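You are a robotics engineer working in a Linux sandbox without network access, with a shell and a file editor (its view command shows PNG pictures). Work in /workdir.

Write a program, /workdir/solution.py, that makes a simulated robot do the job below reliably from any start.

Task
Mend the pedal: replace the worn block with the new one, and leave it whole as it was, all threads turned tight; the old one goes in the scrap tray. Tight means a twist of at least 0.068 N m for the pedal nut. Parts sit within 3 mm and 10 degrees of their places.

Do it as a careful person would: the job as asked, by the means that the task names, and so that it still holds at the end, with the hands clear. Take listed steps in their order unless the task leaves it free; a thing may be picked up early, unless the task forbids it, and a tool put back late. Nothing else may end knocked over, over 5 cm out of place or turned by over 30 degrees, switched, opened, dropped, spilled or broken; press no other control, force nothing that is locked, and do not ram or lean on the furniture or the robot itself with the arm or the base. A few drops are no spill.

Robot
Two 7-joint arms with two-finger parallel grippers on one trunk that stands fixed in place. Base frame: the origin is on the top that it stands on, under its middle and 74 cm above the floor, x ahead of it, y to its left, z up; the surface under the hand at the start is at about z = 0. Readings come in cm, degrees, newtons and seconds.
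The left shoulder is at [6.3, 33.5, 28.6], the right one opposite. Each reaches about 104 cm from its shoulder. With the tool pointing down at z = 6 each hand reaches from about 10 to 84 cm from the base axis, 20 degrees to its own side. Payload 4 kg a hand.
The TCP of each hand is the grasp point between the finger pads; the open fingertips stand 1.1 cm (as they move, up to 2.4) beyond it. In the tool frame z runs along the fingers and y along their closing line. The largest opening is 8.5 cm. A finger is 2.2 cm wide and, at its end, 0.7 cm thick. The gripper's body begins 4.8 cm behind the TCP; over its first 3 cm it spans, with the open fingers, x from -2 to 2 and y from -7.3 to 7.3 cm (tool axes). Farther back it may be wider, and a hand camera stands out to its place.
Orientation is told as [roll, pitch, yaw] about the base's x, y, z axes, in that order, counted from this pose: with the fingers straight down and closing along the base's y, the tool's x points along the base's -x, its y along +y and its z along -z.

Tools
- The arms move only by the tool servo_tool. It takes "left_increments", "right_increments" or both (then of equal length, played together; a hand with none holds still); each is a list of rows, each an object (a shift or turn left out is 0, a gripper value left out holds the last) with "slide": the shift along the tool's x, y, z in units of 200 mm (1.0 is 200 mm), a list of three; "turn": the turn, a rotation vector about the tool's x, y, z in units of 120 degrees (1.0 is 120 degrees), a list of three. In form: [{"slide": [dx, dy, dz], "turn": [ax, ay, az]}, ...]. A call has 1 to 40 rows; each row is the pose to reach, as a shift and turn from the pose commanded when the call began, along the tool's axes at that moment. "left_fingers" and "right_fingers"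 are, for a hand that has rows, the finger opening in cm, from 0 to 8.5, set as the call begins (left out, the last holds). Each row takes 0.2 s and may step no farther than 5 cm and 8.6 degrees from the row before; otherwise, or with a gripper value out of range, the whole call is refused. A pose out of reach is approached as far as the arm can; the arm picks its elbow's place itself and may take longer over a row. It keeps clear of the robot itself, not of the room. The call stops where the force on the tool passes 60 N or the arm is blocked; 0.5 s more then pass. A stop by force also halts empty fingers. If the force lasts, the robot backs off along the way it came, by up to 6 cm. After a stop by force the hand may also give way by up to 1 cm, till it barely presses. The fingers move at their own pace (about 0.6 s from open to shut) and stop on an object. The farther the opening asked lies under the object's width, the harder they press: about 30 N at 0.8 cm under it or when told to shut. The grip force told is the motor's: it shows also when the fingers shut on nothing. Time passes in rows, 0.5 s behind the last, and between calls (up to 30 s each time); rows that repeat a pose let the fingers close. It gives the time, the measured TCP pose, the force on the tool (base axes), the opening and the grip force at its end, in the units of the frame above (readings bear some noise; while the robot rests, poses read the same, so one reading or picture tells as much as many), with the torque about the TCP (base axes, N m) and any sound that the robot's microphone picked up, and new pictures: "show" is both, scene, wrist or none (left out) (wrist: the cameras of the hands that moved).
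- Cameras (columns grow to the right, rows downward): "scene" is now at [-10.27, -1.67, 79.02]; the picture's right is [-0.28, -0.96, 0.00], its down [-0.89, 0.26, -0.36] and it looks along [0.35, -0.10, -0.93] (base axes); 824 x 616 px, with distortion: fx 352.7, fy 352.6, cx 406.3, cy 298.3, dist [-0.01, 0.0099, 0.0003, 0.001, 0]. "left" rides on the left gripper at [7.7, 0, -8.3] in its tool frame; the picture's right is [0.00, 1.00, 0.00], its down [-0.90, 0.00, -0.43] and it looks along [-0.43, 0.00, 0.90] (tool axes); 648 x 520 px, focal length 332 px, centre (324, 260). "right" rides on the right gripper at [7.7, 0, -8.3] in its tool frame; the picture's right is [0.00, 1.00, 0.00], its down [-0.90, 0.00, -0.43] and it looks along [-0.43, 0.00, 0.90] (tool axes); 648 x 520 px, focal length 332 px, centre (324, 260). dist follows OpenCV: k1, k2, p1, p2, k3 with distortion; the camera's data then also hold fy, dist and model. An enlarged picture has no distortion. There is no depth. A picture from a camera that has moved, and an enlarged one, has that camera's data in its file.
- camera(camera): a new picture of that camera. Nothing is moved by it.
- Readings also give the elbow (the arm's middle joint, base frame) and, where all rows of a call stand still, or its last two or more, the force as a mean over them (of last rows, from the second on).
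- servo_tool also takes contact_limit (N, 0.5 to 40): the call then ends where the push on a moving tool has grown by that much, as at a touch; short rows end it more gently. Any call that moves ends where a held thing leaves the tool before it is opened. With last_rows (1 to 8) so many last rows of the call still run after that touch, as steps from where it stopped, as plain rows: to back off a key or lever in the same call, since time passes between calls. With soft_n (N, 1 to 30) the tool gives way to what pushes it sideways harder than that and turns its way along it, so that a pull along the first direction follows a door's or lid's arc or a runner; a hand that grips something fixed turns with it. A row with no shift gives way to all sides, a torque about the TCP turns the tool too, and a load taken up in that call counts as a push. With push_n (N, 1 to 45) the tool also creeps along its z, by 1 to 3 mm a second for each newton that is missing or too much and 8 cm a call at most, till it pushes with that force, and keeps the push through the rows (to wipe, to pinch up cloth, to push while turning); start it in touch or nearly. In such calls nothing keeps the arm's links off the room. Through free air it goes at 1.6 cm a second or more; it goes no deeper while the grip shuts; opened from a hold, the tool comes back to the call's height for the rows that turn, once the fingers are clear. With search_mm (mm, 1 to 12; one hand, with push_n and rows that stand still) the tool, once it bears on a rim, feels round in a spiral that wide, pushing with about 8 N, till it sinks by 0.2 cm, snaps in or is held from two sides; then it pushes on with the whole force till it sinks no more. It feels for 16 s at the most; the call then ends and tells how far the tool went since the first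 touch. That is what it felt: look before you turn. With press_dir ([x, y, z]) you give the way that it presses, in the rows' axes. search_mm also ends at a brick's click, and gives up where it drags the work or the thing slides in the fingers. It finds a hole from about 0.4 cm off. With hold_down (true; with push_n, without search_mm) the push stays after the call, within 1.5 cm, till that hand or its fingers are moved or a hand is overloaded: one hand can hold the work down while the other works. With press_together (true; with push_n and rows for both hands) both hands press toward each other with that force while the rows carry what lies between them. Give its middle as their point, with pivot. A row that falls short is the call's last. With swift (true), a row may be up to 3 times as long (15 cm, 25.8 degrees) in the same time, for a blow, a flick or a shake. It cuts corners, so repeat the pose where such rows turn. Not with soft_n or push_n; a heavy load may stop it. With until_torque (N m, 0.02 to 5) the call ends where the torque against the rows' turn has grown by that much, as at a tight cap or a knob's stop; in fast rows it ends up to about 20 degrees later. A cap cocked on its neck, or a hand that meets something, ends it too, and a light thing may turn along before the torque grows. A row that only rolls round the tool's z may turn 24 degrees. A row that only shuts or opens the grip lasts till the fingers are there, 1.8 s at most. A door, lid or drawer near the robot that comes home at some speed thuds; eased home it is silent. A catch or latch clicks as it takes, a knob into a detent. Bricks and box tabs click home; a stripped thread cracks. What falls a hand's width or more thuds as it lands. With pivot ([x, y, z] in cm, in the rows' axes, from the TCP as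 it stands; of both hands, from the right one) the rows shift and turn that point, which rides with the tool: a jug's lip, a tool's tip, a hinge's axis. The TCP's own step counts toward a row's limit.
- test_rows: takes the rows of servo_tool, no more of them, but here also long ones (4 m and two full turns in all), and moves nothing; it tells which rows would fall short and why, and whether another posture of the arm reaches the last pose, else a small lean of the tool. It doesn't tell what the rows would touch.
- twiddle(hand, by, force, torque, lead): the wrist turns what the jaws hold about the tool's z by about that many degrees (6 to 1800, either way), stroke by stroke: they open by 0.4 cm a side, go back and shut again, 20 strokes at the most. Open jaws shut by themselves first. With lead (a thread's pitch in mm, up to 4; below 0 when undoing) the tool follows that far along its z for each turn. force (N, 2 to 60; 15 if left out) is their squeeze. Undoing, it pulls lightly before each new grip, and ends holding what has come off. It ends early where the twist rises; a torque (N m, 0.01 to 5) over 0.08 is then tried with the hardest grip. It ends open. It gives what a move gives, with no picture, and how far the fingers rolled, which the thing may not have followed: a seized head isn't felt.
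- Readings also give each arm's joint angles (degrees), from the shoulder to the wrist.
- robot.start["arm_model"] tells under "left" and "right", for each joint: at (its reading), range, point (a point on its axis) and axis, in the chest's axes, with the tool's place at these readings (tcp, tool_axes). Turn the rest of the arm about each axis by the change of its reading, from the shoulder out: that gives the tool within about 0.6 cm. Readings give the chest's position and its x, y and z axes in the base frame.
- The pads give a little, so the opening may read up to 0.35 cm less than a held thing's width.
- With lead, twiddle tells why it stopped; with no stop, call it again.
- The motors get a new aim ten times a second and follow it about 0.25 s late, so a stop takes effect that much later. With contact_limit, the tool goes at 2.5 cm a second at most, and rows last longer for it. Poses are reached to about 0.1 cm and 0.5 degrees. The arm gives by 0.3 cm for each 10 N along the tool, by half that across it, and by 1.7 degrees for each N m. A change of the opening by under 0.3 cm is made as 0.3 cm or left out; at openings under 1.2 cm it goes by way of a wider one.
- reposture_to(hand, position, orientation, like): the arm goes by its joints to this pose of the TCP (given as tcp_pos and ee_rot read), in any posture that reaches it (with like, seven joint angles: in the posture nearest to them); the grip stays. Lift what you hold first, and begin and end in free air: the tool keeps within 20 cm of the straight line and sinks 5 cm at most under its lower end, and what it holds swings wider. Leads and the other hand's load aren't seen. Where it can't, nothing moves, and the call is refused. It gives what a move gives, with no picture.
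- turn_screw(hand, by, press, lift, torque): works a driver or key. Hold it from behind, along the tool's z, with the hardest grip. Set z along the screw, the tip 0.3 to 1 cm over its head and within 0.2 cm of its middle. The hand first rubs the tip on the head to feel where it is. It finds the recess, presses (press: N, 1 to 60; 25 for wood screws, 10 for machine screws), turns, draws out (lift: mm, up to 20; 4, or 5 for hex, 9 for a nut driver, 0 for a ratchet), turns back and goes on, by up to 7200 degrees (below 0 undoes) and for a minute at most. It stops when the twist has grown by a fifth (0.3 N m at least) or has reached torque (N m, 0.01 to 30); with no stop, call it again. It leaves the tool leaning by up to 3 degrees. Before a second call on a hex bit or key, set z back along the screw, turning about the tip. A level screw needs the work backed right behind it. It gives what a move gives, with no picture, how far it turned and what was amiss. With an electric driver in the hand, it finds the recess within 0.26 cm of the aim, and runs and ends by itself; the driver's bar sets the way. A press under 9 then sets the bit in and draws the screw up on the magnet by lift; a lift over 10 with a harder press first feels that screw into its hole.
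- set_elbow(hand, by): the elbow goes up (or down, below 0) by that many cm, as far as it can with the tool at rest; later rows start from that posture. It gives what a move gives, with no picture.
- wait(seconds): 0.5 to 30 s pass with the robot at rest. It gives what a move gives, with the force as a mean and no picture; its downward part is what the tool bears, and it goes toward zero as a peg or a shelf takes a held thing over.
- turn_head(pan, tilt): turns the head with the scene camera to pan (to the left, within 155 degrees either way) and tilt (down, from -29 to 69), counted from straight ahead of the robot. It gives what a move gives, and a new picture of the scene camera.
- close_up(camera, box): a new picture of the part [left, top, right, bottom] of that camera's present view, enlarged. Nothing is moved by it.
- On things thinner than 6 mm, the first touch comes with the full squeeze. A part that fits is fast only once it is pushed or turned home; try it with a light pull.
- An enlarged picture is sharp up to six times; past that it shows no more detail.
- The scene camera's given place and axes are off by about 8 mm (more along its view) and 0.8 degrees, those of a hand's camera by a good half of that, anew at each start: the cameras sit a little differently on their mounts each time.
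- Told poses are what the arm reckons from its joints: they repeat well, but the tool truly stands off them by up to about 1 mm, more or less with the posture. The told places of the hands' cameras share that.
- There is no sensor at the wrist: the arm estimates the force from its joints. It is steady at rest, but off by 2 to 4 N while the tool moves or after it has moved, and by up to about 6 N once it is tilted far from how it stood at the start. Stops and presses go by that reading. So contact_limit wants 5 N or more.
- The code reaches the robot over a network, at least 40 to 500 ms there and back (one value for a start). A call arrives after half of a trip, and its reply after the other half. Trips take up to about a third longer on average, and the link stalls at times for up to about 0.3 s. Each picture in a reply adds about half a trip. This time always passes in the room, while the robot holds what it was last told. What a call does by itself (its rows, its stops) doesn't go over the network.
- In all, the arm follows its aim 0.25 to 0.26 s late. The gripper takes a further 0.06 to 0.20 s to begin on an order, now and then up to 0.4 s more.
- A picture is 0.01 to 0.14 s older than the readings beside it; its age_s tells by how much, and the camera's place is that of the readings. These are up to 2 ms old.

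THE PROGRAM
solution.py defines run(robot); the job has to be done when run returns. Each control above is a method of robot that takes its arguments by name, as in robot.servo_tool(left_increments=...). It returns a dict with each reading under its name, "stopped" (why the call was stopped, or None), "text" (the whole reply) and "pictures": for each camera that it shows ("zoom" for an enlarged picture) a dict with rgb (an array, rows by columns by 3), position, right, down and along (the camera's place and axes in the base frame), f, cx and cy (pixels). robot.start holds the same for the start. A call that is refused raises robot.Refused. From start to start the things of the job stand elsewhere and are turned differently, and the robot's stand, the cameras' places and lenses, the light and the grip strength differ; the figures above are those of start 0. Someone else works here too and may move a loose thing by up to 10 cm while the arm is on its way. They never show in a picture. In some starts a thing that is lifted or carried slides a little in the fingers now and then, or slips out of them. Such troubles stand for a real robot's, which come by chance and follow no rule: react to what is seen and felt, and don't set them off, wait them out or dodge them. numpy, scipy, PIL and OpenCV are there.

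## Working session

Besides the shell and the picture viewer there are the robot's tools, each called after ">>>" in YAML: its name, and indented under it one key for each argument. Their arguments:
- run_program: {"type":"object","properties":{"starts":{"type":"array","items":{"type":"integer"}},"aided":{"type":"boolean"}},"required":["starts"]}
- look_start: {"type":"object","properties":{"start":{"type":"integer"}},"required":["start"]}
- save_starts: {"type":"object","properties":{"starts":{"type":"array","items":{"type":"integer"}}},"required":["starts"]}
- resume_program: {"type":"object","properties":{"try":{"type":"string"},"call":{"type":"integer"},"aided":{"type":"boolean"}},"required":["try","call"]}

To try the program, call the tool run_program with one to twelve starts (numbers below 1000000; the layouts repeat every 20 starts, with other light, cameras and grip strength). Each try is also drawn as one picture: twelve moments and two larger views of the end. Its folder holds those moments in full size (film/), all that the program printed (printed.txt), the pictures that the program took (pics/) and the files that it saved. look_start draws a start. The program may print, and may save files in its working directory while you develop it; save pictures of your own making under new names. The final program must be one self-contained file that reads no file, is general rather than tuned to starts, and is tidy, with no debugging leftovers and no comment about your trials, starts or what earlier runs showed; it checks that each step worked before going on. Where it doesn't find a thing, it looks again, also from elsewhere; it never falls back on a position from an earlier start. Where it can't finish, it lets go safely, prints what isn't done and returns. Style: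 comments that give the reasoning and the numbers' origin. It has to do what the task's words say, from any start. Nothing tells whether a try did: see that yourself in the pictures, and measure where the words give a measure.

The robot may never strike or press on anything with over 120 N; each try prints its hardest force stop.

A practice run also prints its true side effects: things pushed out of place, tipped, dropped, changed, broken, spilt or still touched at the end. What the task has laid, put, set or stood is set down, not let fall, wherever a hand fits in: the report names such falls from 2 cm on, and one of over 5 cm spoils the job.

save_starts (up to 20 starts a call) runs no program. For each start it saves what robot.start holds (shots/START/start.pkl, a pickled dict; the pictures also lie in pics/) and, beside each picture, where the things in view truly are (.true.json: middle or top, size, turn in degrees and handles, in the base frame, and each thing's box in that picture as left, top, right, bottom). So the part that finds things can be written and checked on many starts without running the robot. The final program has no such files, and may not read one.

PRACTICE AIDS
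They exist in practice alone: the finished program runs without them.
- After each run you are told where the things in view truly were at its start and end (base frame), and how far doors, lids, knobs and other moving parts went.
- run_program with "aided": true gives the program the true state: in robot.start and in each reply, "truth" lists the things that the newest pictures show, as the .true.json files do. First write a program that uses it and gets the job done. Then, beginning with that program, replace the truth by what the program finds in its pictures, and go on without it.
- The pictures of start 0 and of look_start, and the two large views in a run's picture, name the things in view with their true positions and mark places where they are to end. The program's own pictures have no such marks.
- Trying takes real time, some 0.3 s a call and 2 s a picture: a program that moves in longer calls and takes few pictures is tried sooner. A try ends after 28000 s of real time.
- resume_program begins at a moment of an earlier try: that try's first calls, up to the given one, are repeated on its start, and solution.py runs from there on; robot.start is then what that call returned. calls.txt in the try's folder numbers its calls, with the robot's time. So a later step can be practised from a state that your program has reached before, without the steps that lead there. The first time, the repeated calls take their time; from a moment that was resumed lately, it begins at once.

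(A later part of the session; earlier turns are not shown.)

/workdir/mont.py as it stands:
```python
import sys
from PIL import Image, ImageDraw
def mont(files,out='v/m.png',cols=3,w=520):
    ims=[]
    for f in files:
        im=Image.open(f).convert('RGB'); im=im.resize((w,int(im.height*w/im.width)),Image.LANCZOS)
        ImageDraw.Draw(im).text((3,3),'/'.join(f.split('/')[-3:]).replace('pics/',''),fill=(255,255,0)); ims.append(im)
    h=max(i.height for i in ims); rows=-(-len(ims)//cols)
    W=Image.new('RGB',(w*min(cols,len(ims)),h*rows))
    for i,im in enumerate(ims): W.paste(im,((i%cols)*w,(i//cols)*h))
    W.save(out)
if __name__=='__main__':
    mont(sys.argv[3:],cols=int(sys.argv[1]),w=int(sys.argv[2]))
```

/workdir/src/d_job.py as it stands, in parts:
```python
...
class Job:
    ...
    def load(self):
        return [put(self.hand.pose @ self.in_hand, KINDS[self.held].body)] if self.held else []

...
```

>>> run_program:
  starts: [1,2,3,4,5,6]
  aided: true

```text
start 1: the program ran to its end; ended at 368 s after 153 calls; force stops 0; side effects: ped plate is still touched; picture: runs/023_start1/film.png
truly, at the start (base frame, cm): rubber block middle [23.5, 16.3, 9.4], turned -90.0 degrees; new block middle [23.5, 21.4, 4.7], turned 31.0 degrees; end plate middle [23.5, 13.0, 13.3], turned -90.0 degrees; pedal nut middle [23.5, 16.3, 14.0], turned -90.0 degrees; pedal nut middle [23.5, 9.7, 14.0], turned -90.0 degrees; pedal cap middle [23.5, 13.0, 14.2], turned -90.0 degrees; worn block middle [23.5, 9.7, 9.4], turned -90.0 degrees; ped scrap top [23.0, -3.5, 1.3], turned -90.0 degrees; pedal leaflet middle [48.8, 11.6, 13.3], turned -98.0 degrees; scrap tray middle [23.0, -3.5, 2.3], turned -90.0 degrees; pedal body middle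 [23.5, 13.0, 7.5], turned -90.0 degrees; pedal board middle [23.0, 13.0, 0.8], turned -90.0 degrees
truly, at the end (base frame, cm): rubber block middle [23.6, 16.2, 9.4], turned -90.0 degrees; new block middle [23.6, 21.4, 4.7], turned 31.0 degrees; end plate middle [19.9, 30.2, 17.4], turned -176.0 degrees; pedal nut middle [26.5, 32.0, 1.5], turned -90.0 degrees; pedal nut middle [29.6, 32.0, 1.5], turned 90.0 degrees; pedal cap middle [15.5, 19.9, 1.6], turned 0.0 degrees; worn block middle [23.7, 9.6, 9.4], turned -90.0 degrees; ped scrap top [23.1, -3.5, 1.3], turned -90.0 degrees; pedal body middle [23.6, 12.9, 7.5], turned -90.0 degrees; pedal board middle [23.1, 13.0, 0.8], turned -90.0 degrees; pedal leaflet middle [48.8, 11.6, 13.3], turned -98.0 degrees; scrap tray middle [23.1, -3.5, 2.3], turned -90.0 degrees
and 4.0 degrees)', "right joints allow a turn about the tool's z of: [30.0, -20.0]"]
Not done: the arm did not get where it was sent.
.py", line 1134, in do
    self.set_down(*spot)
    ~~~~~~~~~~~~~^^^^^^^
  File "solution.py", line 947, in set_down
    self.travel(state + (0, 0, 2.5, 0, 0))
    ~~~~~~~~~~~^^^^^^^^^^^^^^^^^^^^^^^^^^^
  File "solution.py", line 794, in travel
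    hand.move(*path[1:-1], goal, fingers=fingers)
    ~~~~~~~~~^^^^^^^^^^^^^^^^^^^^^^^^^^^^^^^^^^^^
  File "solution.py", line 459, in move
    raise Failed('the arm did not get where it was sent')
<run_path>.Failed: the arm did not get where it was sent

rubber block [23.6, 16.2, 9.4] y-90 t0 | new block [23.6, 21.4, 4.7] y31 t0 | end plate [19.9, 30.2, 17.4] y-176 t0 | pedal nut [26.5, 32.0, 1.5] y-90 t0 | pedal nut [29.6, 32.0, 1.5] y90 t0 | pedal cap [15.5, 19.9, 1.6] y0 t0 | worn block [23.7, 9.6, 9.4] y-90 t0
...................................................................................................
...................................................................................................
...................................................................................................
...................................................................................................
...................................................................................................
...................................................................................................
...................................................................................................
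...................................................................................................
...................................................................................................
...................................................................................................
...................................................................................................
...................................................................................................
...................................................................................................
...................................................................................................
...................................................................................................
...................................................................................................

start 2: the program ran to its end; ended at 863 s after 422 calls; force stops 0; side effects: none; picture: runs/023_start2/film.png
truly, at the start (base frame, cm): rubber block middle [28.5, 6.3, 9.4], turned -90.0 degrees; new block middle [35.2, 3.7, 4.7], turned 100.0 degrees; end plate middle [28.5, 3.0, 13.3], turned -90.0 degrees; pedal nut middle [28.5, 6.3, 14.0], turned -90.0 degrees; pedal nut middle [28.5, -0.3, 14.0], turned -90.0 degrees; pedal cap middle [28.5, 3.0, 14.2], turned -90.0 degrees; worn block middle [28.5, -0.3, 9.4], turned -90.0 degrees; ped scrap top [28.0, -13.5, 1.3], turned -90.0 degrees; pedal leaflet middle [53.2, 8.8, 13.3], turned -100.0 degrees; scrap tray middle [28.0, -13.5, 2.3], turned -90.0 degrees; pedal body middle [28.5, 3.0, 7.5], turned -90.0 degrees; pedal board middle [28.0, 3.0, 0.8], turned -90.0 degrees
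truly, at the end (base frame, cm): rubber block middle [28.5, 6.0, 9.4], turned -92.0 degrees; new block middle [28.3, -0.6, 9.4], turned -2.0 degrees; end plate middle [28.4, 2.7, 13.3], turned -92.0 degrees; pedal nut middle [28.5, 6.0, 14.0], turned 2.0 degrees; pedal nut middle [28.3, -0.6, 14.0], turned 143.0 degrees; pedal cap middle [28.4, 2.7, 14.2], turned -92.0 degrees; worn block middle [27.9, -12.8, 5.1], turned -90.0 degrees; ped scrap top [28.0, -13.5, 1.3], turned -90.0 degrees; pedal body middle [28.4, 2.7, 7.5], turned -92.0 degrees; pedal leaflet middle [53.2, 8.8, 13.3], turned -100.0 degrees; pedal board middle [28.0, 3.0, 0.8], turned -90.0 degrees; scrap tray middle [28.0, -13.5, 2.3], turned -90.0 degrees
6] yaw -1.8 tilt 0.0
      pedal truth pedal body [28.4, 2.7, 7.5] y-92 t0
      fit#78 CAP q 0.93 seen 0.77 at [28.35  2.57 15.63] yaw -90.9 tilt 0.1
      fit#79 CAP q 0.91 seen 0.78 at [28.35  2.57 15.62] yaw -90.9 tilt 1.1
      in hand before [-0.04  0.01  2.78] rot [0. 0. 0.]
      in hand fit [-0.03  0.03  2.82] rot [0.1 0.1 0. ]
      in hand free [-0.03  0.03  2.83] rot [0.  1.3 0.1]
      truth pedal cap [28.4, 2.6, 16.5] y-91 t0
[ 854.7] lowered cap: over home 0.09: p [28.31  2.66 16.36] yaw -91.8 tilt 0.3 w 2.59 F [-1.5  0.3  1.1] el [15.89, -18.8, 66.9]  pedal cap [28.4, 2.7, 14.4] y-92 t1 | pedal body [28.4, 2.7, 7.5] y-92 t0
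   HEARD ['heard: snap']
[ 857.2] seated cap: over home -0.05: p [28.28  2.63 16.22] yaw -91.8 tilt 0.3 w 2.59 F [-1.6  0.7  0.5] el [16.01, -18.68, 66.87]  pedal cap [28.4, 2.7, 14.2] y-92 t0 | pedal body [28.4, 2.7, 7.5] y-92 t0
The pedal is mended.
...................................................................................................
...................................................................................................
...................................................................................................
...................................................................................................
...................................................................................................
...................................................................................................
...................................................................................................
...................................................................................................
...................................................................................................
...................................................................................................
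...................................................................................................
...................................................................................................
...................................................................................................
...................................................................................................
...................................................................................................
...................................................................................................

start 3: the program ran to its end; ended at 65 s after 39 calls; force stops 0; side effects: none; picture: runs/023_start3/film.png
truly, at the start (base frame, cm): rubber block middle [23.5, 11.3, 9.4], turned -90.0 degrees; new block middle [21.2, 27.8, 4.7], turned -34.0 degrees; end plate middle [23.5, 8.0, 13.3], turned -90.0 degrees; pedal nut middle [23.5, 11.3, 14.0], turned -90.0 degrees; pedal nut middle [23.5, 4.7, 14.0], turned -90.0 degrees; pedal cap middle [23.5, 8.0, 14.2], turned -90.0 degrees; worn block middle [23.5, 4.7, 9.4], turned -90.0 degrees; ped scrap top [23.0, -8.5, 1.3], turned -90.0 degrees; pedal leaflet middle [48.8, 5.2, 13.3], turned -91.0 degrees; scrap tray middle [23.0, -8.5, 2.3], turned -90.0 degrees; pedal body middle [23.5, 8.0, 7.5], turned -90.0 degrees
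truly, at the end (base frame, cm): rubber block middle [23.5, 11.3, 9.4], turned -90.0 degrees; new block middle [21.2, 27.8, 4.7], turned -34.0 degrees; end plate middle [23.5, 8.0, 13.3], turned -90.0 degrees; pedal nut middle [23.5, 11.3, 14.0], turned -90.0 degrees; pedal nut middle [23.5, 4.7, 14.0], turned -90.0 degrees; pedal cap middle [16.6, 19.0, 1.6], turned 180.0 degrees; worn block middle [23.5, 4.7, 9.4], turned -90.0 degrees; ped scrap top [23.0, -8.5, 1.3], turned -90.0 degrees; pedal body middle [23.5, 8.0, 7.5], turned -90.0 degrees; pedal leaflet middle [48.8, 5.2, 13.3], turned -91.0 degrees; pedal board middle [23.0, 8.0, 0.8], turned -90.0 degrees; scrap tray middle [23.0, -8.5, 2.3], turned -90.0 degrees
e shoulder); short by 1.3 cm and 0.0 degrees; another posture of the arm reaches the last pose)
Not done: there is no place to put the end plate.
Traceback (most recent call last):
  File "solution.py", line 1153, in run
    job.do()
    ~~~~~~^^
  File "solution.py", line 1129, in do
    spot = self.choose_spot(name)
  File "solution.py", line 905, in choose_spot
    place, yaw = self.best_spot('end plate', marks)
                 ~~~~~~~~~~~~~~^^^^^^^^^^^^^^^^^^^^
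  File "solution.py", line 928, in best_spot
    raise Failed(f'there is no place to put the {name}')
<run_path>.Failed: there is no place to put the end plate

rubber block [23.5, 11.3, 9.4] y-90 t0 | new block [21.2, 27.8, 4.7] y-34 t0 | end plate [23.5, 8.0, 13.3] y-90 t0 | pedal nut [23.5, 11.3, 14.0] y-90 t0 | pedal nut [23.5, 4.7, 14.0] y-90 t0 | pedal cap [16.6, 19.0, 1.6] y180 t0 | worn block [23.5, 4.7, 9.4] y-90 t0
...................................................................................................
...................................................................................................
...................................................................................................
...................................................................................................
...................................................................................................
...................................................................................................
...................................................................................................
...................................................................................................
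...................................................................................................
...................................................................................................
...................................................................................................
...................................................................................................
...................................................................................................
...................................................................................................
...................................................................................................
...................................................................................................

start 4: the program ran to its end; ended at 50 s after 30 calls; force stops 0; side effects: none; picture: runs/023_start4/film.png
truly, at the start (base frame, cm): rubber block middle [23.5, 11.3, 9.4], turned -90.0 degrees; new block middle [22.9, 30.8, 4.7], turned 140.0 degrees; end plate middle [23.5, 8.0, 13.3], turned -90.0 degrees; pedal nut middle [23.5, 11.3, 14.0], turned -90.0 degrees; pedal nut middle [23.5, 4.7, 14.0], turned -90.0 degrees; pedal cap middle [23.5, 8.0, 14.2], turned -90.0 degrees; worn block middle [23.5, 4.7, 9.4], turned -90.0 degrees; ped scrap top [23.0, -8.5, 1.3], turned -90.0 degrees; pedal leaflet middle [45.6, 16.1, 13.3], turned -92.0 degrees; scrap tray middle [23.0, -8.5, 2.3], turned -90.0 degrees; pedal body middle [23.5, 8.0, 7.5], turned -90.0 degrees; pedal board middle [23.0, 8.0, 0.8], turned -90.0 degrees
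truly, at the end (base frame, cm): rubber block middle [23.5, 11.3, 9.4], turned -90.0 degrees; new block middle [22.9, 30.8, 4.7], turned 140.0 degrees; end plate middle [23.5, 8.0, 13.3], turned -90.0 degrees; pedal nut middle [23.5, 11.3, 14.0], turned -90.0 degrees; pedal nut middle [23.5, 4.7, 14.0], turned -90.0 degrees; pedal cap middle [27.0, 19.2, 1.6], turned -27.0 degrees; worn block middle [23.5, 4.7, 9.4], turned -90.0 degrees; ped scrap top [23.0, -8.5, 1.3], turned -90.0 degrees; pedal leaflet middle [45.6, 16.1, 13.3], turned -92.0 degrees; pedal body middle [23.5, 8.0, 7.5], turned -90.0 degrees; pedal board middle [23.0, 8.0, 0.8], turned -90.0 degrees; scrap tray middle [23.0, -8.5, 2.3], turned -90.0 degrees
ng left the tool; the commanded pose is now the measured one
   HEARD ['heard: thud']
Not done: a part slipped out of the fingers.
e "solution.py", line 794, in travel
    hand.move(*path[1:-1], goal, fingers=fingers)
    ~~~~~~~~~^^^^^^^^^^^^^^^^^^^^^^^^^^^^^^^^^^^^
  File "solution.py", line 455, in move
    stopped = self.follow(states, **options)
  File "solution.py", line 449, in follow
    if self.play(rows, fingers, **options):
       ~~~~~~~~~^^^^^^^^^^^^^^^^^^^^^^^^^^
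  File "solution.py", line 430, in play
    raise Dropped('a part slipped out of the fingers')
<run_path>.Dropped: a part slipped out of the fingers

rubber block [23.5, 11.3, 9.4] y-90 t0 | new block [22.9, 30.8, 4.7] y140 t0 | end plate [23.5, 8.0, 13.3] y-90 t0 | pedal nut [23.5, 11.3, 14.0] y-90 t0 | pedal nut [23.5, 4.7, 14.0] y-90 t0 | pedal cap [27.0, 19.2, 1.6] y-27 t0 | worn block [23.5, 4.7, 9.4] y-90 t0
...................................................................................................
...................................................................................................
...................................................................................................
...................................................................................................
...................................................................................................
...................................................................................................
...................................................................................................
...................................................................................................
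...................................................................................................
...................................................................................................
...................................................................................................
...................................................................................................
...................................................................................................
...................................................................................................
...................................................................................................
...................................................................................................

start 5: the program ran to its end; ended at 834 s after 424 calls; force stops 0; side effects: none; picture: runs/023_start5/film.png
truly, at the start (base frame, cm): rubber block middle [28.5, 11.3, 9.4], turned -90.0 degrees; new block middle [34.3, 16.7, 4.7], turned 158.0 degrees; end plate middle [28.5, 8.0, 13.3], turned -90.0 degrees; pedal nut middle [28.5, 11.3, 14.0], turned -90.0 degrees; pedal nut middle [28.5, 4.7, 14.0], turned -90.0 degrees; pedal cap middle [28.5, 8.0, 14.2], turned -90.0 degrees; worn block middle [28.5, 4.7, 9.4], turned -90.0 degrees; ped scrap top [28.0, -8.5, 1.3], turned -90.0 degrees; pedal leaflet middle [53.2, 6.1, 13.3], turned -87.0 degrees; pedal body middle [28.5, 8.0, 7.5], turned -90.0 degrees; scrap tray middle [28.0, -8.5, 2.3], turned -90.0 degrees; pedal board middle [28.0, 8.0, 0.8], turned -90.0 degrees
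truly, at the end (base frame, cm): rubber block middle [28.6, 11.3, 9.4], turned -91.0 degrees; new block middle [28.5, 4.7, 9.4], turned 179.0 degrees; end plate middle [28.5, 8.0, 13.3], turned -91.0 degrees; pedal nut middle [28.6, 11.3, 14.0], turned 165.0 degrees; pedal nut middle [28.4, 4.7, 14.0], turned -161.0 degrees; pedal cap middle [28.5, 8.0, 14.2], turned -62.0 degrees; worn block middle [28.1, -8.3, 5.1], turned -90.0 degrees; ped scrap top [28.0, -8.4, 1.3], turned -90.0 degrees; pedal body middle [28.5, 8.0, 7.5], turned -91.0 degrees; pedal leaflet middle [53.2, 6.1, 13.3], turned -87.0 degrees; pedal board middle [28.0, 8.1, 0.8], turned -90.0 degrees; scrap tray middle [28.0, -8.4, 2.3], turned -90.0 degrees
 ] yaw -1.0 tilt 0.0
      pedal truth pedal body [28.5, 8.0, 7.5] y-91 t0
      fit#79 CAP q 0.93 seen 0.72 at [28.55  7.87 15.6 ] yaw -90.3 tilt 0.2
      fit#80 CAP q 0.91 seen 0.73 at [28.55  7.88 15.59] yaw -90.3 tilt 1.5
      in hand before [-0.01 -0.04  2.76] rot [-0.  0.  0.]
      in hand fit [ 0.01 -0.02  2.79] rot [0.  0.1 0. ]
      in hand free [ 0.02 -0.02  2.8 ] rot [0.  1.4 0. ]
      truth pedal cap [28.6, 7.9, 16.4] y-61 t0
[ 825.0] lowered cap: over home 0.03: p [28.5   8.02 16.31] yaw -91.3 tilt -0.0 w 2.55 F [-0.9 -0.9  2.2] el [26.0, -19.1, 62.9]  pedal cap [28.5, 8.1, 14.3] y-62 t0 | pedal body [28.5, 8.0, 7.5] y-91 t0
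   HEARD ['heard: snap']
[ 827.4] seated cap: over home -0.09: p [28.51  8.   16.19] yaw -91.3 tilt 0.0 w 2.55 F [-1.3 -0.9  2.2] el [26.0, -19.1, 62.9]  pedal cap [28.5, 8.0, 14.2] y-62 t0 | pedal body [28.5, 8.0, 7.5] y-91 t0
The pedal is mended.
...................................................................................................
...................................................................................................
...................................................................................................
...................................................................................................
...................................................................................................
...................................................................................................
...................................................................................................
...................................................................................................
...................................................................................................
...................................................................................................
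...................................................................................................
...................................................................................................
...................................................................................................
...................................................................................................
...................................................................................................
...................................................................................................

start 6: the program ran to its end; ended at 236 s after 320 calls; force stops 0; side effects: none; picture: runs/023_start6/film.png
truly, at the start (base frame, cm): rubber block middle [18.5, 1.3, 9.4], turned -90.0 degrees; new block middle [23.3, 18.4, 4.7], turned -88.0 degrees; end plate middle [18.5, -2.0, 13.3], turned -90.0 degrees; pedal nut middle [18.5, 1.3, 14.0], turned -90.0 degrees; pedal nut middle [18.5, -5.3, 14.0], turned -90.0 degrees; pedal cap middle [18.5, -2.0, 14.2], turned -90.0 degrees; worn block middle [18.5, -5.3, 9.4], turned -90.0 degrees; ped scrap top [18.0, -18.5, 1.3], turned -90.0 degrees; pedal leaflet middle [39.9, 5.6, 13.3], turned -91.0 degrees; scrap tray middle [18.0, -18.5, 2.3], turned -90.0 degrees; pedal body middle [18.5, -2.0, 7.5], turned -90.0 degrees
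truly, at the end (base frame, cm): rubber block middle [18.5, 1.3, 9.4], turned -90.0 degrees; new block middle [23.3, 18.4, 4.7], turned -88.0 degrees; end plate middle [18.5, -2.0, 13.3], turned -90.0 degrees; pedal nut middle [18.5, 1.3, 14.0], turned -90.0 degrees; pedal nut middle [18.5, 17.0, 1.5], turned -89.0 degrees; pedal cap middle [12.5, 17.0, 1.6], turned -90.0 degrees; worn block middle [18.5, -5.3, 9.4], turned -90.0 degrees; ped scrap top [18.0, -18.5, 1.3], turned -90.0 degrees; pedal leaflet middle [39.9, 5.6, 13.3], turned -91.0 degrees; pedal body middle [18.5, -2.0, 7.5], turned -90.0 degrees; pedal board middle [18.0, -2.0, 0.8], turned -90.0 degrees; scrap tray middle [18.0, -18.5, 2.3], turned -90.0 degrees
 posture reaches the last pose from here; it does with the tool turned by [0.0, 15.0, 0.0] degrees about the base axes)
Not done: there is no place to put the second nut.
Traceback (most recent call last):
  File "solution.py", line 1153, in run
    job.do()
    ~~~~~~^^
  File "solution.py", line 1129, in do
    spot = self.choose_spot(name)
  File "solution.py", line 908, in choose_spot
    return self.best_spot(name, marks)
           ~~~~~~~~~~~~~~^^^^^^^^^^^^^
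  File "solution.py", line 928, in best_spot
    raise Failed(f'there is no place to put the {name}')
<run_path>.Failed: there is no place to put the second nut

rubber block [18.5, 1.3, 9.4] y-90 t0 | new block [23.3, 18.4, 4.7] y-88 t0 | end plate [18.5, -2.0, 13.3] y-90 t0 | pedal nut [18.5, 1.3, 14.0] y-90 t0 | pedal nut [18.5, 17.0, 1.5] y-89 t0 | pedal cap [12.5, 17.0, 1.6] y-90 t0 | worn block [18.5, -5.3, 9.4] y-90 t0
...................................................................................................
...................................................................................................
...................................................................................................
...................................................................................................
...................................................................................................
...................................................................................................
...................................................................................................
...................................................................................................
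...................................................................................................
...................................................................................................
...................................................................................................
...................................................................................................
...................................................................................................
...................................................................................................
...................................................................................................
...................................................................................................
```

```bash
cd /workdir; grep -E "SLID|MOVED|STOP|searched|untangled" runs/023_start*/printed.txt | sed -e 's/ el \[[^]]*\]//' | cut -c1-200; echo; grep -E "offered nut|started|tighten|twist|pull dz" runs/023_start2/printed.txt | sed -e 's/ el \[[^]]*\]//' -e 's/pedal //g' | tail -74 | head -42| cut -c1-190
```

```text
runs/023_start2/printed.txt:   SLID cap [0.13 0.05 1.99] t0 -> [-0.07  0.07  1.96] t1 at 50.6 (held 4.4 s)
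runs/023_start2/printed.txt:   SLID second nut [-0.11  0.01  1.91] t1 -> [0.08 0.14 1.95] t1 at 315.5 (held 5.1 s)
runs/023_start2/printed.txt:   SLID new block [ 0.01 -0.03  4.16] t0 -> [0.09 0.16 4.07] t1 at 393.3 (held 4.8 s)
runs/023_start2/printed.txt:   SLID first nut [-0.05  0.01  1.89] t0 -> [ 0.01 -0.16  1.77] t0 at 465.1 (held 15.0 s)
runs/023_start2/printed.txt:   SLID second nut [-0.18  0.04  1.9 ] t0 -> [ 0.05 -0.13  1.79] t0 at 661.1 (held 19.5 s)
runs/023_start4/printed.txt:   SLID cap [ 0.02 -0.01  2.13] t1 -> [ 1.43 -0.58 18.25] t0 at 47.6 (held 3.7 s)
runs/023_start4/printed.txt:   STOP stopped in row 15 (right hand): the held thing left the tool; the commanded pose is now the measured one
runs/023_start5/printed.txt:   SLID second nut [0.01 0.03 1.96] t0 -> [-0.01 -0.03  2.18] t0 at 304.1 (held 3.1 s)
runs/023_start5/printed.txt:[ 389.2] searched new block: over home 0.31: p [28.49  4.65 13.95] yaw -89.6 tilt 0.3 w 2.29 F [-1.3  0.1  1.3]  rubber block [28.5, 11.4, 9.4] y-90 t0 | new block [28.5, 4
runs/023_start6/printed.txt:[   8.8] untangled [18.4, 0.8, 7.3, 85.1, 0.0, 93.8, 168.9]: p [ 37.62 -26.66  41.98] yaw 0.0 tilt -0.4 w 8.52 F [ 0.6  0.3 -0.4]  

[ 457.3]    offered nut, sunk 0.05: p [28.44 -0.43 16.49] yaw 13.9 tilt -0.4 w 1.01 F [-1.2  1.   1.7]  nut [25.6, 22.0, 1.5] y0 t0 | nut [28.5, -0.4, 14.6] y-76 t0
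[ 465.1]    started, sunk 0.17: p [28.43 -0.43 16.37] yaw -256.1 tilt 0.1 w 1.01 F [-1.2  0.5  1.8]  nut [25.6, 22.0, 1.5] y0 t0 | nut [28.6, -0.4, 14.6] y14 t0
      pull dz 0.00 dF -2.6
[ 476.0]    tighten 1: p [28.47 -0.41 16.39] yaw -176.4 tilt 0.5 w 1.01 F [1.6 1.6 1.9]  nut [25.6, 22.0, 1.5] y0 t0 | nut [28.5, -0.4, 14.5] y-146 t0 | body [28.5, 2.9, 7.5] y-90 t0
[ 482.9]    tighten 2: p [28.39 -0.42 16.34] yaw -216.5 tilt 0.3 w 1.01 F [-1.2 -0.1  1.1]  nut [25.6, 22.0, 1.5] y0 t0 | nut [28.5, -0.4, 14.5] y54 t0 | body [28.5, 2.9, 7.5] y-90 t0
[ 490.6]    tighten 3: p [28.44 -0.44 16.31] yaw -196.2 tilt 0.1 w 1.01 F [-1.8  1.   2.3]  nut [25.6, 22.0, 1.5] y0 t0 | nut [28.5, -0.4, 14.4] y-106 t0 | body [28.5, 2.9, 7.5] y-90 t0
[ 499.0]    tighten 4: p [28.48 -0.39 16.23] yaw -176.2 tilt 0.2 w 1.01 F [-0.4  0.6  0.9]  nut [25.6, 22.0, 1.5] y0 t0 | nut [28.5, -0.4, 14.4] y94 t0 | body [28.5, 2.9, 7.5] y-90 t0
[ 506.7]    tighten 5: p [28.42 -0.43 16.32] yaw -216.5 tilt 0.3 w 1.01 F [-2.1  0.4  1.1]  nut [25.5, 22.0, 1.5] y0 t0 | nut [28.5, -0.4, 14.3] y-67 t0 | body [28.5, 2.9, 7.5] y-90 t0
[ 514.2]    tighten 6: p [28.37 -0.41 16.28] yaw -196.6 tilt 0.2 w 1.01 F [-0.4  0.8  2. ]  nut [25.5, 22.0, 1.5] y0 t0 | nut [28.5, -0.4, 14.3] y132 t0 | body [28.5, 2.9, 7.5] y-90 t0
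[ 522.0]    tighten 7: p [28.4  -0.43 16.24] yaw -176.6 tilt 0.2 w 1.01 F [ 0.2 -1.6  0.4]  nut [25.5, 22.0, 1.5] y0 t0 | nut [28.5, -0.4, 14.3] y-27 t0 | body [28.5, 2.9, 7.5] y-90 t0
[ 529.8]    tighten 8: p [28.41 -0.42 16.13] yaw -216.3 tilt 0.1 w 1.01 F [0.4 0.7 1.1]  nut [25.5, 22.0, 1.5] y0 t0 | nut [28.5, -0.4, 14.2] y174 t0 | body [28.5, 2.9, 7.5] y-90 t0
[ 538.9]    tighten 9: p [28.43 -0.42 16.08] yaw -196.2 tilt 0.3 w 1.01 F [-0.3 -0.1  1.4]  nut [25.5, 22.0, 1.5] y0 t0 | nut [28.5, -0.4, 14.2] y14 t0 | body [28.5, 2.9, 7.5] y-90 t0
[ 547.5]    tighten 10: p [28.4  -0.4  16.05] yaw -176.3 tilt 0.5 w 1.01 F [-1.  -1.7  3.9]  nut [25.5, 22.0, 1.5] y0 t0 | nut [28.5, -0.4, 14.1] y-146 t0 | body [28.5, 2.9, 7.5] y-90 t0
[ 554.2]    tighten 11: p [28.45 -0.44 16.04] yaw -216.5 tilt 0.1 w 1.01 F [-0.3  0.   1.6]  nut [25.5, 22.0, 1.5] y0 t0 | nut [28.5, -0.4, 14.1] y54 t0 | body [28.5, 2.9, 7.5] y-90 t0
[ 561.7]    tighten 12: p [28.41 -0.41 16.  ] yaw -196.3 tilt 0.3 w 1.03 F [-0.3  1.3  3.6]  nut [25.5, 22.0, 1.5] y0 t0 | nut [28.5, -0.4, 14.0] y-103 t0 | body [28.5, 2.9, 7.5] y-90 t0
[ 569.7]    tighten 13: p [28.43 -0.41 15.99] yaw -176.6 tilt 0.5 w 1.08 F [ 0.2 -0.1 -0.8]  nut [25.5, 22.0, 1.5] y0 t0 | nut [28.5, -0.4, 14.0] y146 t0 | body [28.5, 2.9, 7.5] y-90 t0
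      w0 1.08 k 0 w 1.01 twist 0.010
      w0 1.08 k 1 w 1.08 twist 0.230
      w0 1.08 k 2 w 1.13 twist 0.100
      w0 1.08 k 3 w 1.15 twist -0.040
      w0 1.08 k 4 w 1.13 twist -0.040
      w0 1.08 k 5 w 1.08 twist -0.150
[ 588.8]    released twist -0.080: p [28.44 -0.41 16.01] yaw -176.3 tilt 0.4 w 1.75 F [-0.4 -0.4  2.5]  nut [25.5, 22.0, 1.5] y0 t0 | nut [28.5, -0.5, 14.0] y146 t0
      w0 1.08 k 0 w 1.01 twist 0.060
      w0 1.08 k 1 w 1.08 twist 0.180
      w0 1.08 k 2 w 1.13 twist 0.000
      w0 1.08 k 3 w 1.15 twist 0.110
      w0 1.08 k 4 w 1.13 twist 0.020
      w0 1.08 k 5 w 1.08 twist -0.080
[ 607.4]    released twist 0.060: p [28.48 -0.39 16.02] yaw -176.3 tilt 0.2 w 1.75 F [-0.   0.7  0.9]  nut [25.5, 22.0, 1.5] y0 t0 | nut [28.4, -0.6, 14.0] y145 t0
      w0 1.08 k 0 w 1.01 twist 0.000
      w0 1.08 k 1 w 1.08 twist 0.020
      w0 1.08 k 2 w 1.13 twist 0.090
      w0 1.08 k 3 w 1.15 twist 0.130
      w0 1.08 k 4 w 1.13 twist 0.140
      w0 1.08 k 5 w 1.08 twist -0.030
[ 626.8]    released twist 0.000: p [28.51 -0.61 16.04] yaw -177.0 tilt 0.4 w 1.63 F [-1.1  1.1  0.4]  nut [25.5, 22.0, 1.5] y0 t0 | nut [28.3, -0.6, 14.0] y143 t0
[ 653.4]    offered nut, sunk 0.04: p [28.34  5.93 16.5 ] yaw 13.5 tilt 0.1 w 1.01 F [-0.6  0.4  0.7]  nut [28.5, 6.0, 14.6] y103 t0 | nut [28.3, -0.6, 14.0] y143 t0
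[ 661.1]    started, sunk 0.15: p [28.36  5.93 16.39] yaw -256.6 tilt 0.4 w 1.01 F [-0.9  0.   1.3]  nut [28.5, 5.9, 14.6] y-167 t0 | nut [28.3, -0.7, 14.0] y143 t0
      pull dz 0.00 dF -2.8
[ 672.5]    tighten 1: p [28.38  5.93 16.34] yaw -176.5 tilt 0.2 w 1.01 F [ 0.5  0.2 -0.2]  nut [28.5, 5.9, 14.5] y34 t0 | nut [28.3, -0.7, 14.0] y143 t0 | body [28.4, 2.6, 7.5] y-92 t0
[ 680.1]    tighten 2: p [28.35  5.92 16.41] yaw -216.9 tilt 0.2 w 1.01 F [0.5 2.2 3. ]  nut [28.5, 5.9, 14.5] y-127 t0 | nut [28.3, -0.7, 14.0] y143 t0 | body [28.4, 2.6, 7.5] y-92 t0
```

```bash
cd /workdir; for s in 3 6; do grep -E "unreachable" runs/023_start$s/printed.txt | sed -e 's/right hand would fall short//' -e 's/(1 is at the shoulder)//' | cut -c1-150 | awk 'NR%14==1' | head -14; grep "spot for" runs/023_start$s/printed.txt; done; grep -E "SHORT|spot for" -A1 runs/023_start1/printed.txt | grep -v fit | tail -4 | cut -c1-330; python3 mont.py 3 640 runs/023_start{1,3,6}/bare2.png
```

```text
   unreachable [26.5 36.   3.2  0.   0. ] : row 1 (row 1: joint 4 at its end ; short by 1.9 cm and 0.0 degrees; another posture of the arm reaches the
   spot for end plate [27.5 25.   3.2  0.   0. ] room 2.5
   spot for cap [  16.5   19.     3.3 -180.     0. ] room 1.6
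   unreachable [ 12.5  24.    3.3 -90.    0. ] : row 1, 2 (row 1: the arm would meet the other arm; short by 10.3 cm and 29.0 degrees; no clear postur
   unreachable [  14.5   26.     3.3 -180.     0. ] : row 1, 2 (row 1: the arm would meet the other arm; short by 13.5 cm and 74.0 degrees; no clear p
   unreachable [ 15.5  26.    3.3 -90.    0. ] : row 1, 2 (row 1: the arm would meet the other arm; short by 13.8 cm and 38.0 degrees; no clear postur
   unreachable [  16.5   26.     3.3 -180.     0. ] : row 1, 2 (row 1: the arm would meet the other arm; short by 13.6 cm and 76.0 degrees; no clear p
   unreachable [  17.5   25.     3.3 -180.     0. ] : row 1, 2 (row 1: the arm would meet the other arm; short by 12.1 cm and 69.0 degrees; no clear p
   unreachable [24.5 32.   3.3  0.   0. ] : row 1, 2 (row 1: the arm would meet the other arm; short by 26.4 cm and 0.0 degrees; no clear posture reac
   unreachable [   9.5   25.     3.3 -180.     0. ] : row 1, 2 (row 1: the arm would meet the other arm; short by 10.8 cm and 58.0 degrees; no clear p
   unreachable [  10.5   25.     3.3 -180.     0. ] : row 1, 2 (row 1: the arm would meet the other arm; short by 11.1 cm and 59.0 degrees; no clear p
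   unreachable [  15.5   28.     3.3 -180.     0. ] : row 1, 2 (row 1: the arm would meet the other arm; short by 15.5 cm and 80.0 degrees; no clear p
   unreachable [  16.5   29.     3.3 -180.     0. ] : row 1, 2 (row 1: the arm would meet the other arm; short by 16.7 cm and 85.0 degrees; no clear p
   unreachable [  18.5   30.     3.3 -180.     0. ] : row 1, 2 (row 1: the arm would meet the other arm; short by 20.4 cm and 102.0 degrees; no clear 
   unreachable [ 16.5  24.    3.3 -90.    0. ] : row 1, 2 (row 1: the arm would meet the other arm; short by 10.0 cm and 29.0 degrees; no clear postur
   unreachable [20.5 29.   3.3  0.   0. ] : row 1, 2 (row 1: the arm would meet the other arm; short by 21.0 cm and 0.0 degrees; no clear posture reac
   unreachable [ 21.5  29.    3.3 -90.    0. ] : row 1, 2 (row 1: the arm would meet the other arm; short by 20.9 cm and 54.0 degrees; no clear postur
   spot for end plate [ 12.5   9.    3.2 -90.    0. ] room 2.0
   spot for cap [ 12.5  17.    3.3 -90.    0. ] room 2.1
   spot for end plate [ 12.5  10.    3.2 -90.    0. ] room 2.8
   spot for first nut [  18.5   17.     3.3 -180.     0. ] room 1.5
   spot for end plate [ 12.5   9.    3.2 -90.    0. ] room 2.0
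   spot for end plate [  19.6   30.9    3.2 -180.     0. ] room 1.7
--
[ 364.5] SHORT of [  19.7   30.9    5.7 -180.     0.2]: p [19.9  30.23 19.25] yaw -176.2 tilt 0.2 w 3.41 F [-0.2 -1.6 -2.5] el [12.91, -0.09, 53.9]  
['right hand out of reach, approached as far as the arm can: row 16 (row 16: the arm would meet the other arm; short by 0.8 cm and 4.0 degrees)', "right joints allow a turn about the tool's z of: [30.0, -20.0]"]
```

View /workdir/v/m.png

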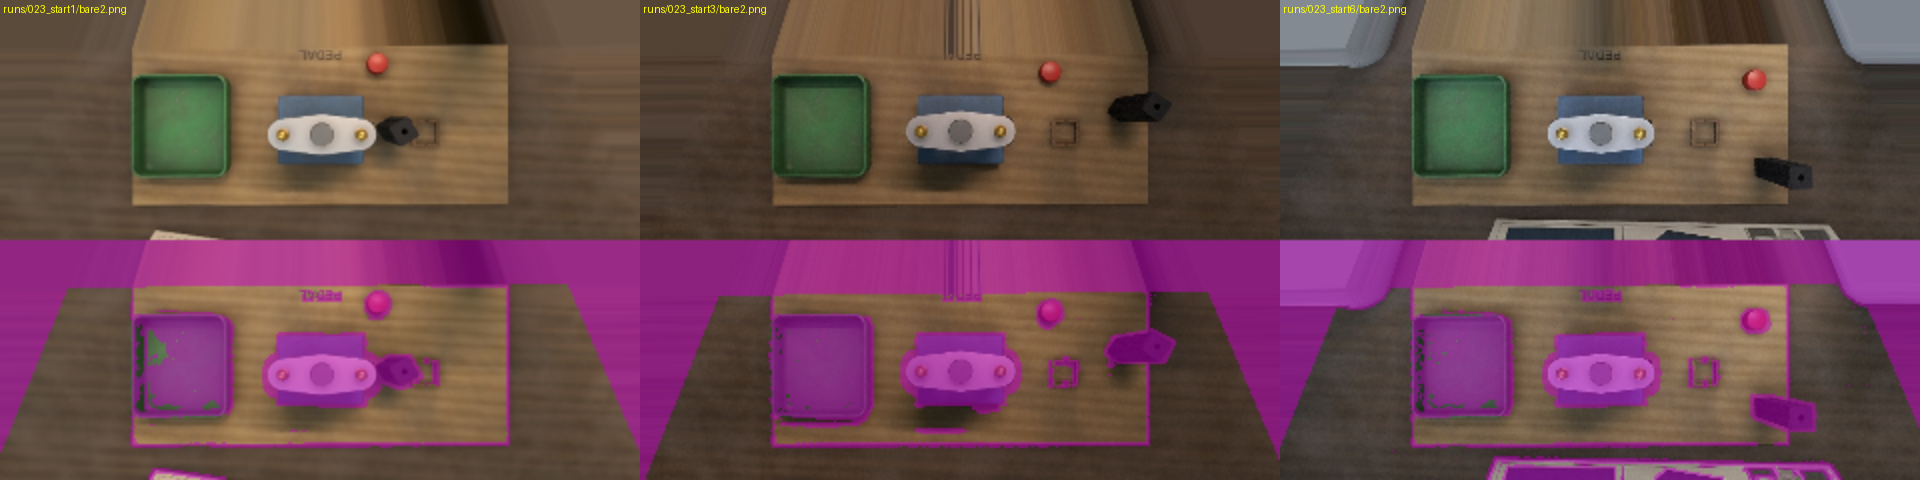

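```bash
cd /workdir; ls runs/023_start1/film | head -20; python3 mont.py 3 640 runs/023_start1/film/$(ls runs/023_start1/film | sed -n 12p) runs/023_start6/film/$(ls runs/023_start6/film | sed -n 12p) runs/023_start3/film/$(ls runs/023_start3/film | sed -n 12p) shots/{1,6,18}/pics/000_scene.png
```

```text
00_0s.png
01_26s.png
02_49s.png
03_68s.png
04_90s.png
05_124s.png
06_149s.png
07_191s.png
08_224s.png
09_270s.png
10_340s.png
11_368s.png
```

View /workdir/v/m.png

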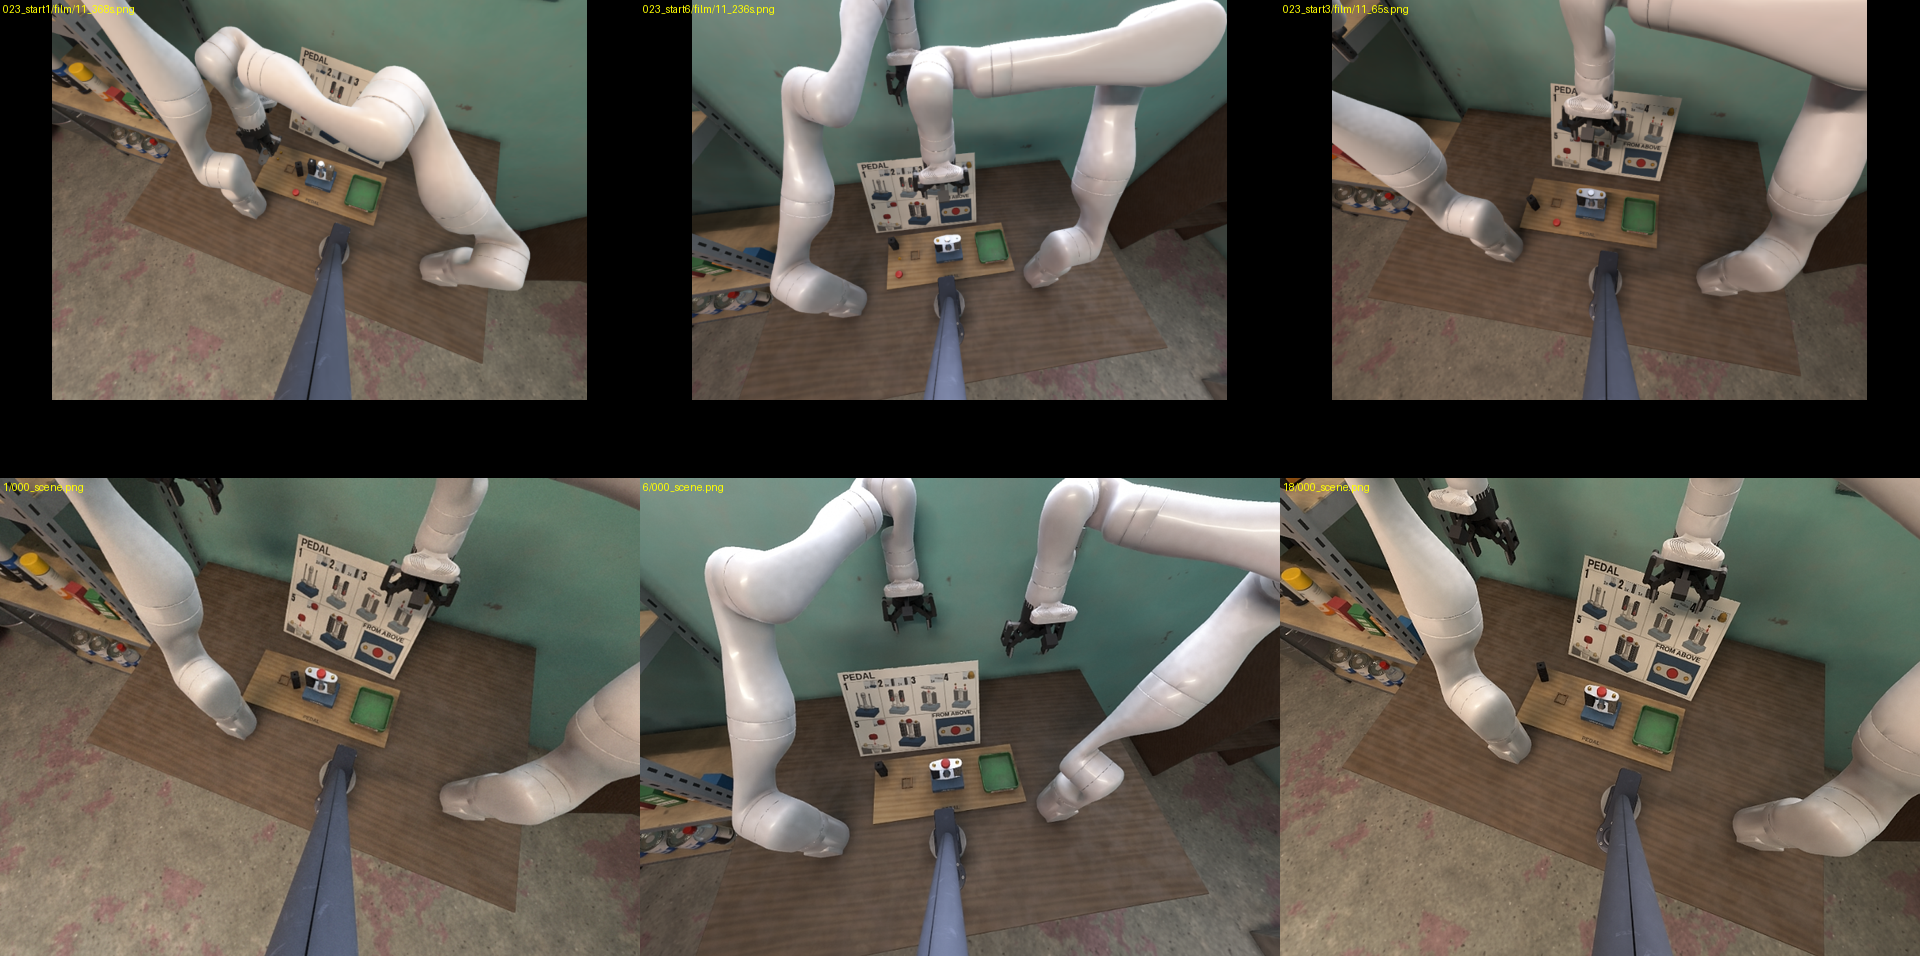

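```bash
cd /workdir; cat > /tmp/a.py <<'E'
import pickle,json,numpy as np
for s in range(20):
    d=pickle.load(open(f'shots/{s}/start.pkl','rb'))
    t={x['name']:x for x in json.load(open(f'shots/{s}/pics/000_scene.true.json'))['things']}
    b=np.array(t['new block']['centre']);p=np.array(t['pedal body']['centre'])
    print(s,p[:2],'blk',b[:2],t['new block']['yaw'],'rel',(b-p)[:2].round(1),'dL %.1f dR %.1f'%(np.hypot(b[0]-6.3,b[1]-33.5),np.hypot(b[0]-6.3,b[1]+33.5)),'tray',(np.array(t['scrap tray']['centre'])-p)[:2].round(1),t['scrap tray']['yaw'],d['left_joint angles'][:4])
print(d['arm_model']['left'])
E
python3 /tmp/a.py
```

```text
0 [23.5  8. ] blk [31.2  9.4] -78.0 rel [7.7 1.4] dL 34.7 dR 49.6 tray [ -0.5 -16.5] -90.0 [28.5, 21.6, 56.2, 76.4]
1 [23.5 13. ] blk [23.5 21.4] 31.0 rel [0.  8.4] dL 21.0 dR 57.5 tray [ -0.5 -16.5] -90.0 [22.3, 11.2, 58.4, 79.6]
2 [28.5  3. ] blk [35.2  3.7] 100.0 rel [6.7 0.7] dL 41.5 dR 47.1 tray [ -0.5 -16.5] -90.0 [4.5, 19.5, -32.4, 83.3]
3 [23.5  8. ] blk [21.2 27.8] -34.0 rel [-2.3 19.8] dL 16.0 dR 63.1 tray [ -0.5 -16.5] -90.0 [27.4, 22.0, 51.8, 83.7]
4 [23.5  8. ] blk [22.9 30.8] 140.0 rel [-0.6 22.8] dL 16.8 dR 66.4 tray [ -0.5 -16.5] -90.0 [-54.3, 28.8, -100.2, 94.2]
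5 [28.5  8. ] blk [34.3 16.7] 158.0 rel [5.8 8.7] dL 32.7 dR 57.5 tray [ -0.5 -16.5] -90.0 [-29.8, 10.2, -52.9, 96.2]
6 [18.5 -2. ] blk [23.3 18.4] -88.0 rel [ 4.8 20.4] dL 22.7 dR 54.6 tray [ -0.5 -16.5] -90.0 [27.2, 38.2, -11.7, 47.1]
7 [23.5 18. ] blk [24.5  9.9] -1.0 rel [ 1.  -8.1] dL 29.8 dR 47.1 tray [ -0.5 -16.5] -90.0 [-21.4, 18.6, 20.9, 84.0]
8 [33.5  3. ] blk [38.7 19. ] 76.0 rel [ 5.2 16. ] dL 35.5 dR 61.7 tray [ -0.5 -16.5] -90.0 [7.9, 5.9, -28.7, 82.3]
9 [28.5  8. ] blk [34.4 27.3] -92.0 rel [ 5.9 19.3] dL 28.8 dR 67.0 tray [ -0.5 -16.5] -90.0 [-38.8, 27.6, -72.9, 82.0]
10 [23.5  8. ] blk [29.2 19.1] -31.0 rel [ 5.7 11.1] dL 27.1 dR 57.4 tray [ -0.5 -16.5] -90.0 [25.7, 20.0, 51.1, 82.6]
11 [23.5  8. ] blk [31.2 17.9] 37.0 rel [7.7 9.9] dL 29.4 dR 57.1 tray [ -0.5 -16.5] -90.0 [26.2, -1.6, -1.7, 95.6]
12 [28.5 13. ] blk [27.1 20.8] -97.0 rel [-1.4  7.8] dL 24.4 dR 58.1 tray [ -0.5 -16.5] -90.0 [108.4, -28.3, 79.2, 88.7]
13 [28.5  8. ] blk [36.4 25. ] -55.0 rel [ 7.9 17. ] dL 31.3 dR 65.8 tray [ -0.5 -16.5] -90.0 [-25.2, 5.6, -42.8, 91.2]
14 [23.5 13. ] blk [24.5 31.4] 66.0 rel [ 1.  18.4] dL 18.3 dR 67.4 tray [ -0.5 -16.5] -90.0 [103.8, -33.1, 73.8, 96.4]
15 [28.5  3. ] blk [34.6 21.9] 76.0 rel [ 6.1 18.9] dL 30.6 dR 62.2 tray [ -0.5 -16.5] -90.0 [7.9, 5.9, -28.7, 82.6]
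16 [23.5 -2. ] blk [30.7 -4.2] 109.0 rel [ 7.2 -2.2] dL 44.9 dR 38.1 tray [ -0.5 -16.5] -90.0 [25.6, 22.5, -10.8, 76.9]
17 [28.5  3. ] blk [31.7 19.4] 78.0 rel [ 3.2 16.4] dL 29.1 dR 58.7 tray [ -2.6 -13. ] -89.0 [-2.6, 13.1, -31.9, 83.9]
18 [23.5 13. ] blk [29.  33.6] -61.0 rel [ 5.5 20.6] dL 22.7 dR 70.8 tray [ -0.5 -16.5] -90.0 [21.4, 13.3, 54.6, 94.0]
19 [28.5  8. ] blk [29.9 16.7] -134.0 rel [1.4 8.7] dL 29.0 dR 55.5 tray [ -0.5 -16.5] -90.0 [-30.9, 30.7, -70.1, 80.4]
{'at': [-30.89, 30.7, -70.11, 80.36, 28.7, 88.44, 142.8], 'range': [[-175.0, 175.0], [-126.0, 126.0], [-175.0, 175.0], [2.0, 145.0], [-175.0, 175.0], [-117.0, 117.0], [-175.0, 175.0]], 'point': [[6.0, 33.0, -12.83], [5.72, 33.46, 0.0], [14.62, 39.52, 18.09], [23.5, 44.59, 36.49], [39.78, 31.55, 36.23], [48.21, 25.14, 35.94], [48.2, 25.13, 19.19]], 'axis': [[0.0, 0.0, -1.0], [-0.5133, 0.8582, 0.0], [0.4382, 0.2621, 0.8598], [0.5193, 0.707, -0.4802], [0.7967, -0.6037, -0.0272], [0.6039, 0.797, -0.0001], [-0.0001, 0.0, -1.0]], 'slides': [False, False, False, False, False, False, False], 'tcp': [48.19, 25.13, 4.99], 'tool_axes': [[-1.0, -0.0009, 0.0001], [-0.0009, 1.0, 0.0], [-0.0001, 0.0, -1.0]]}
```

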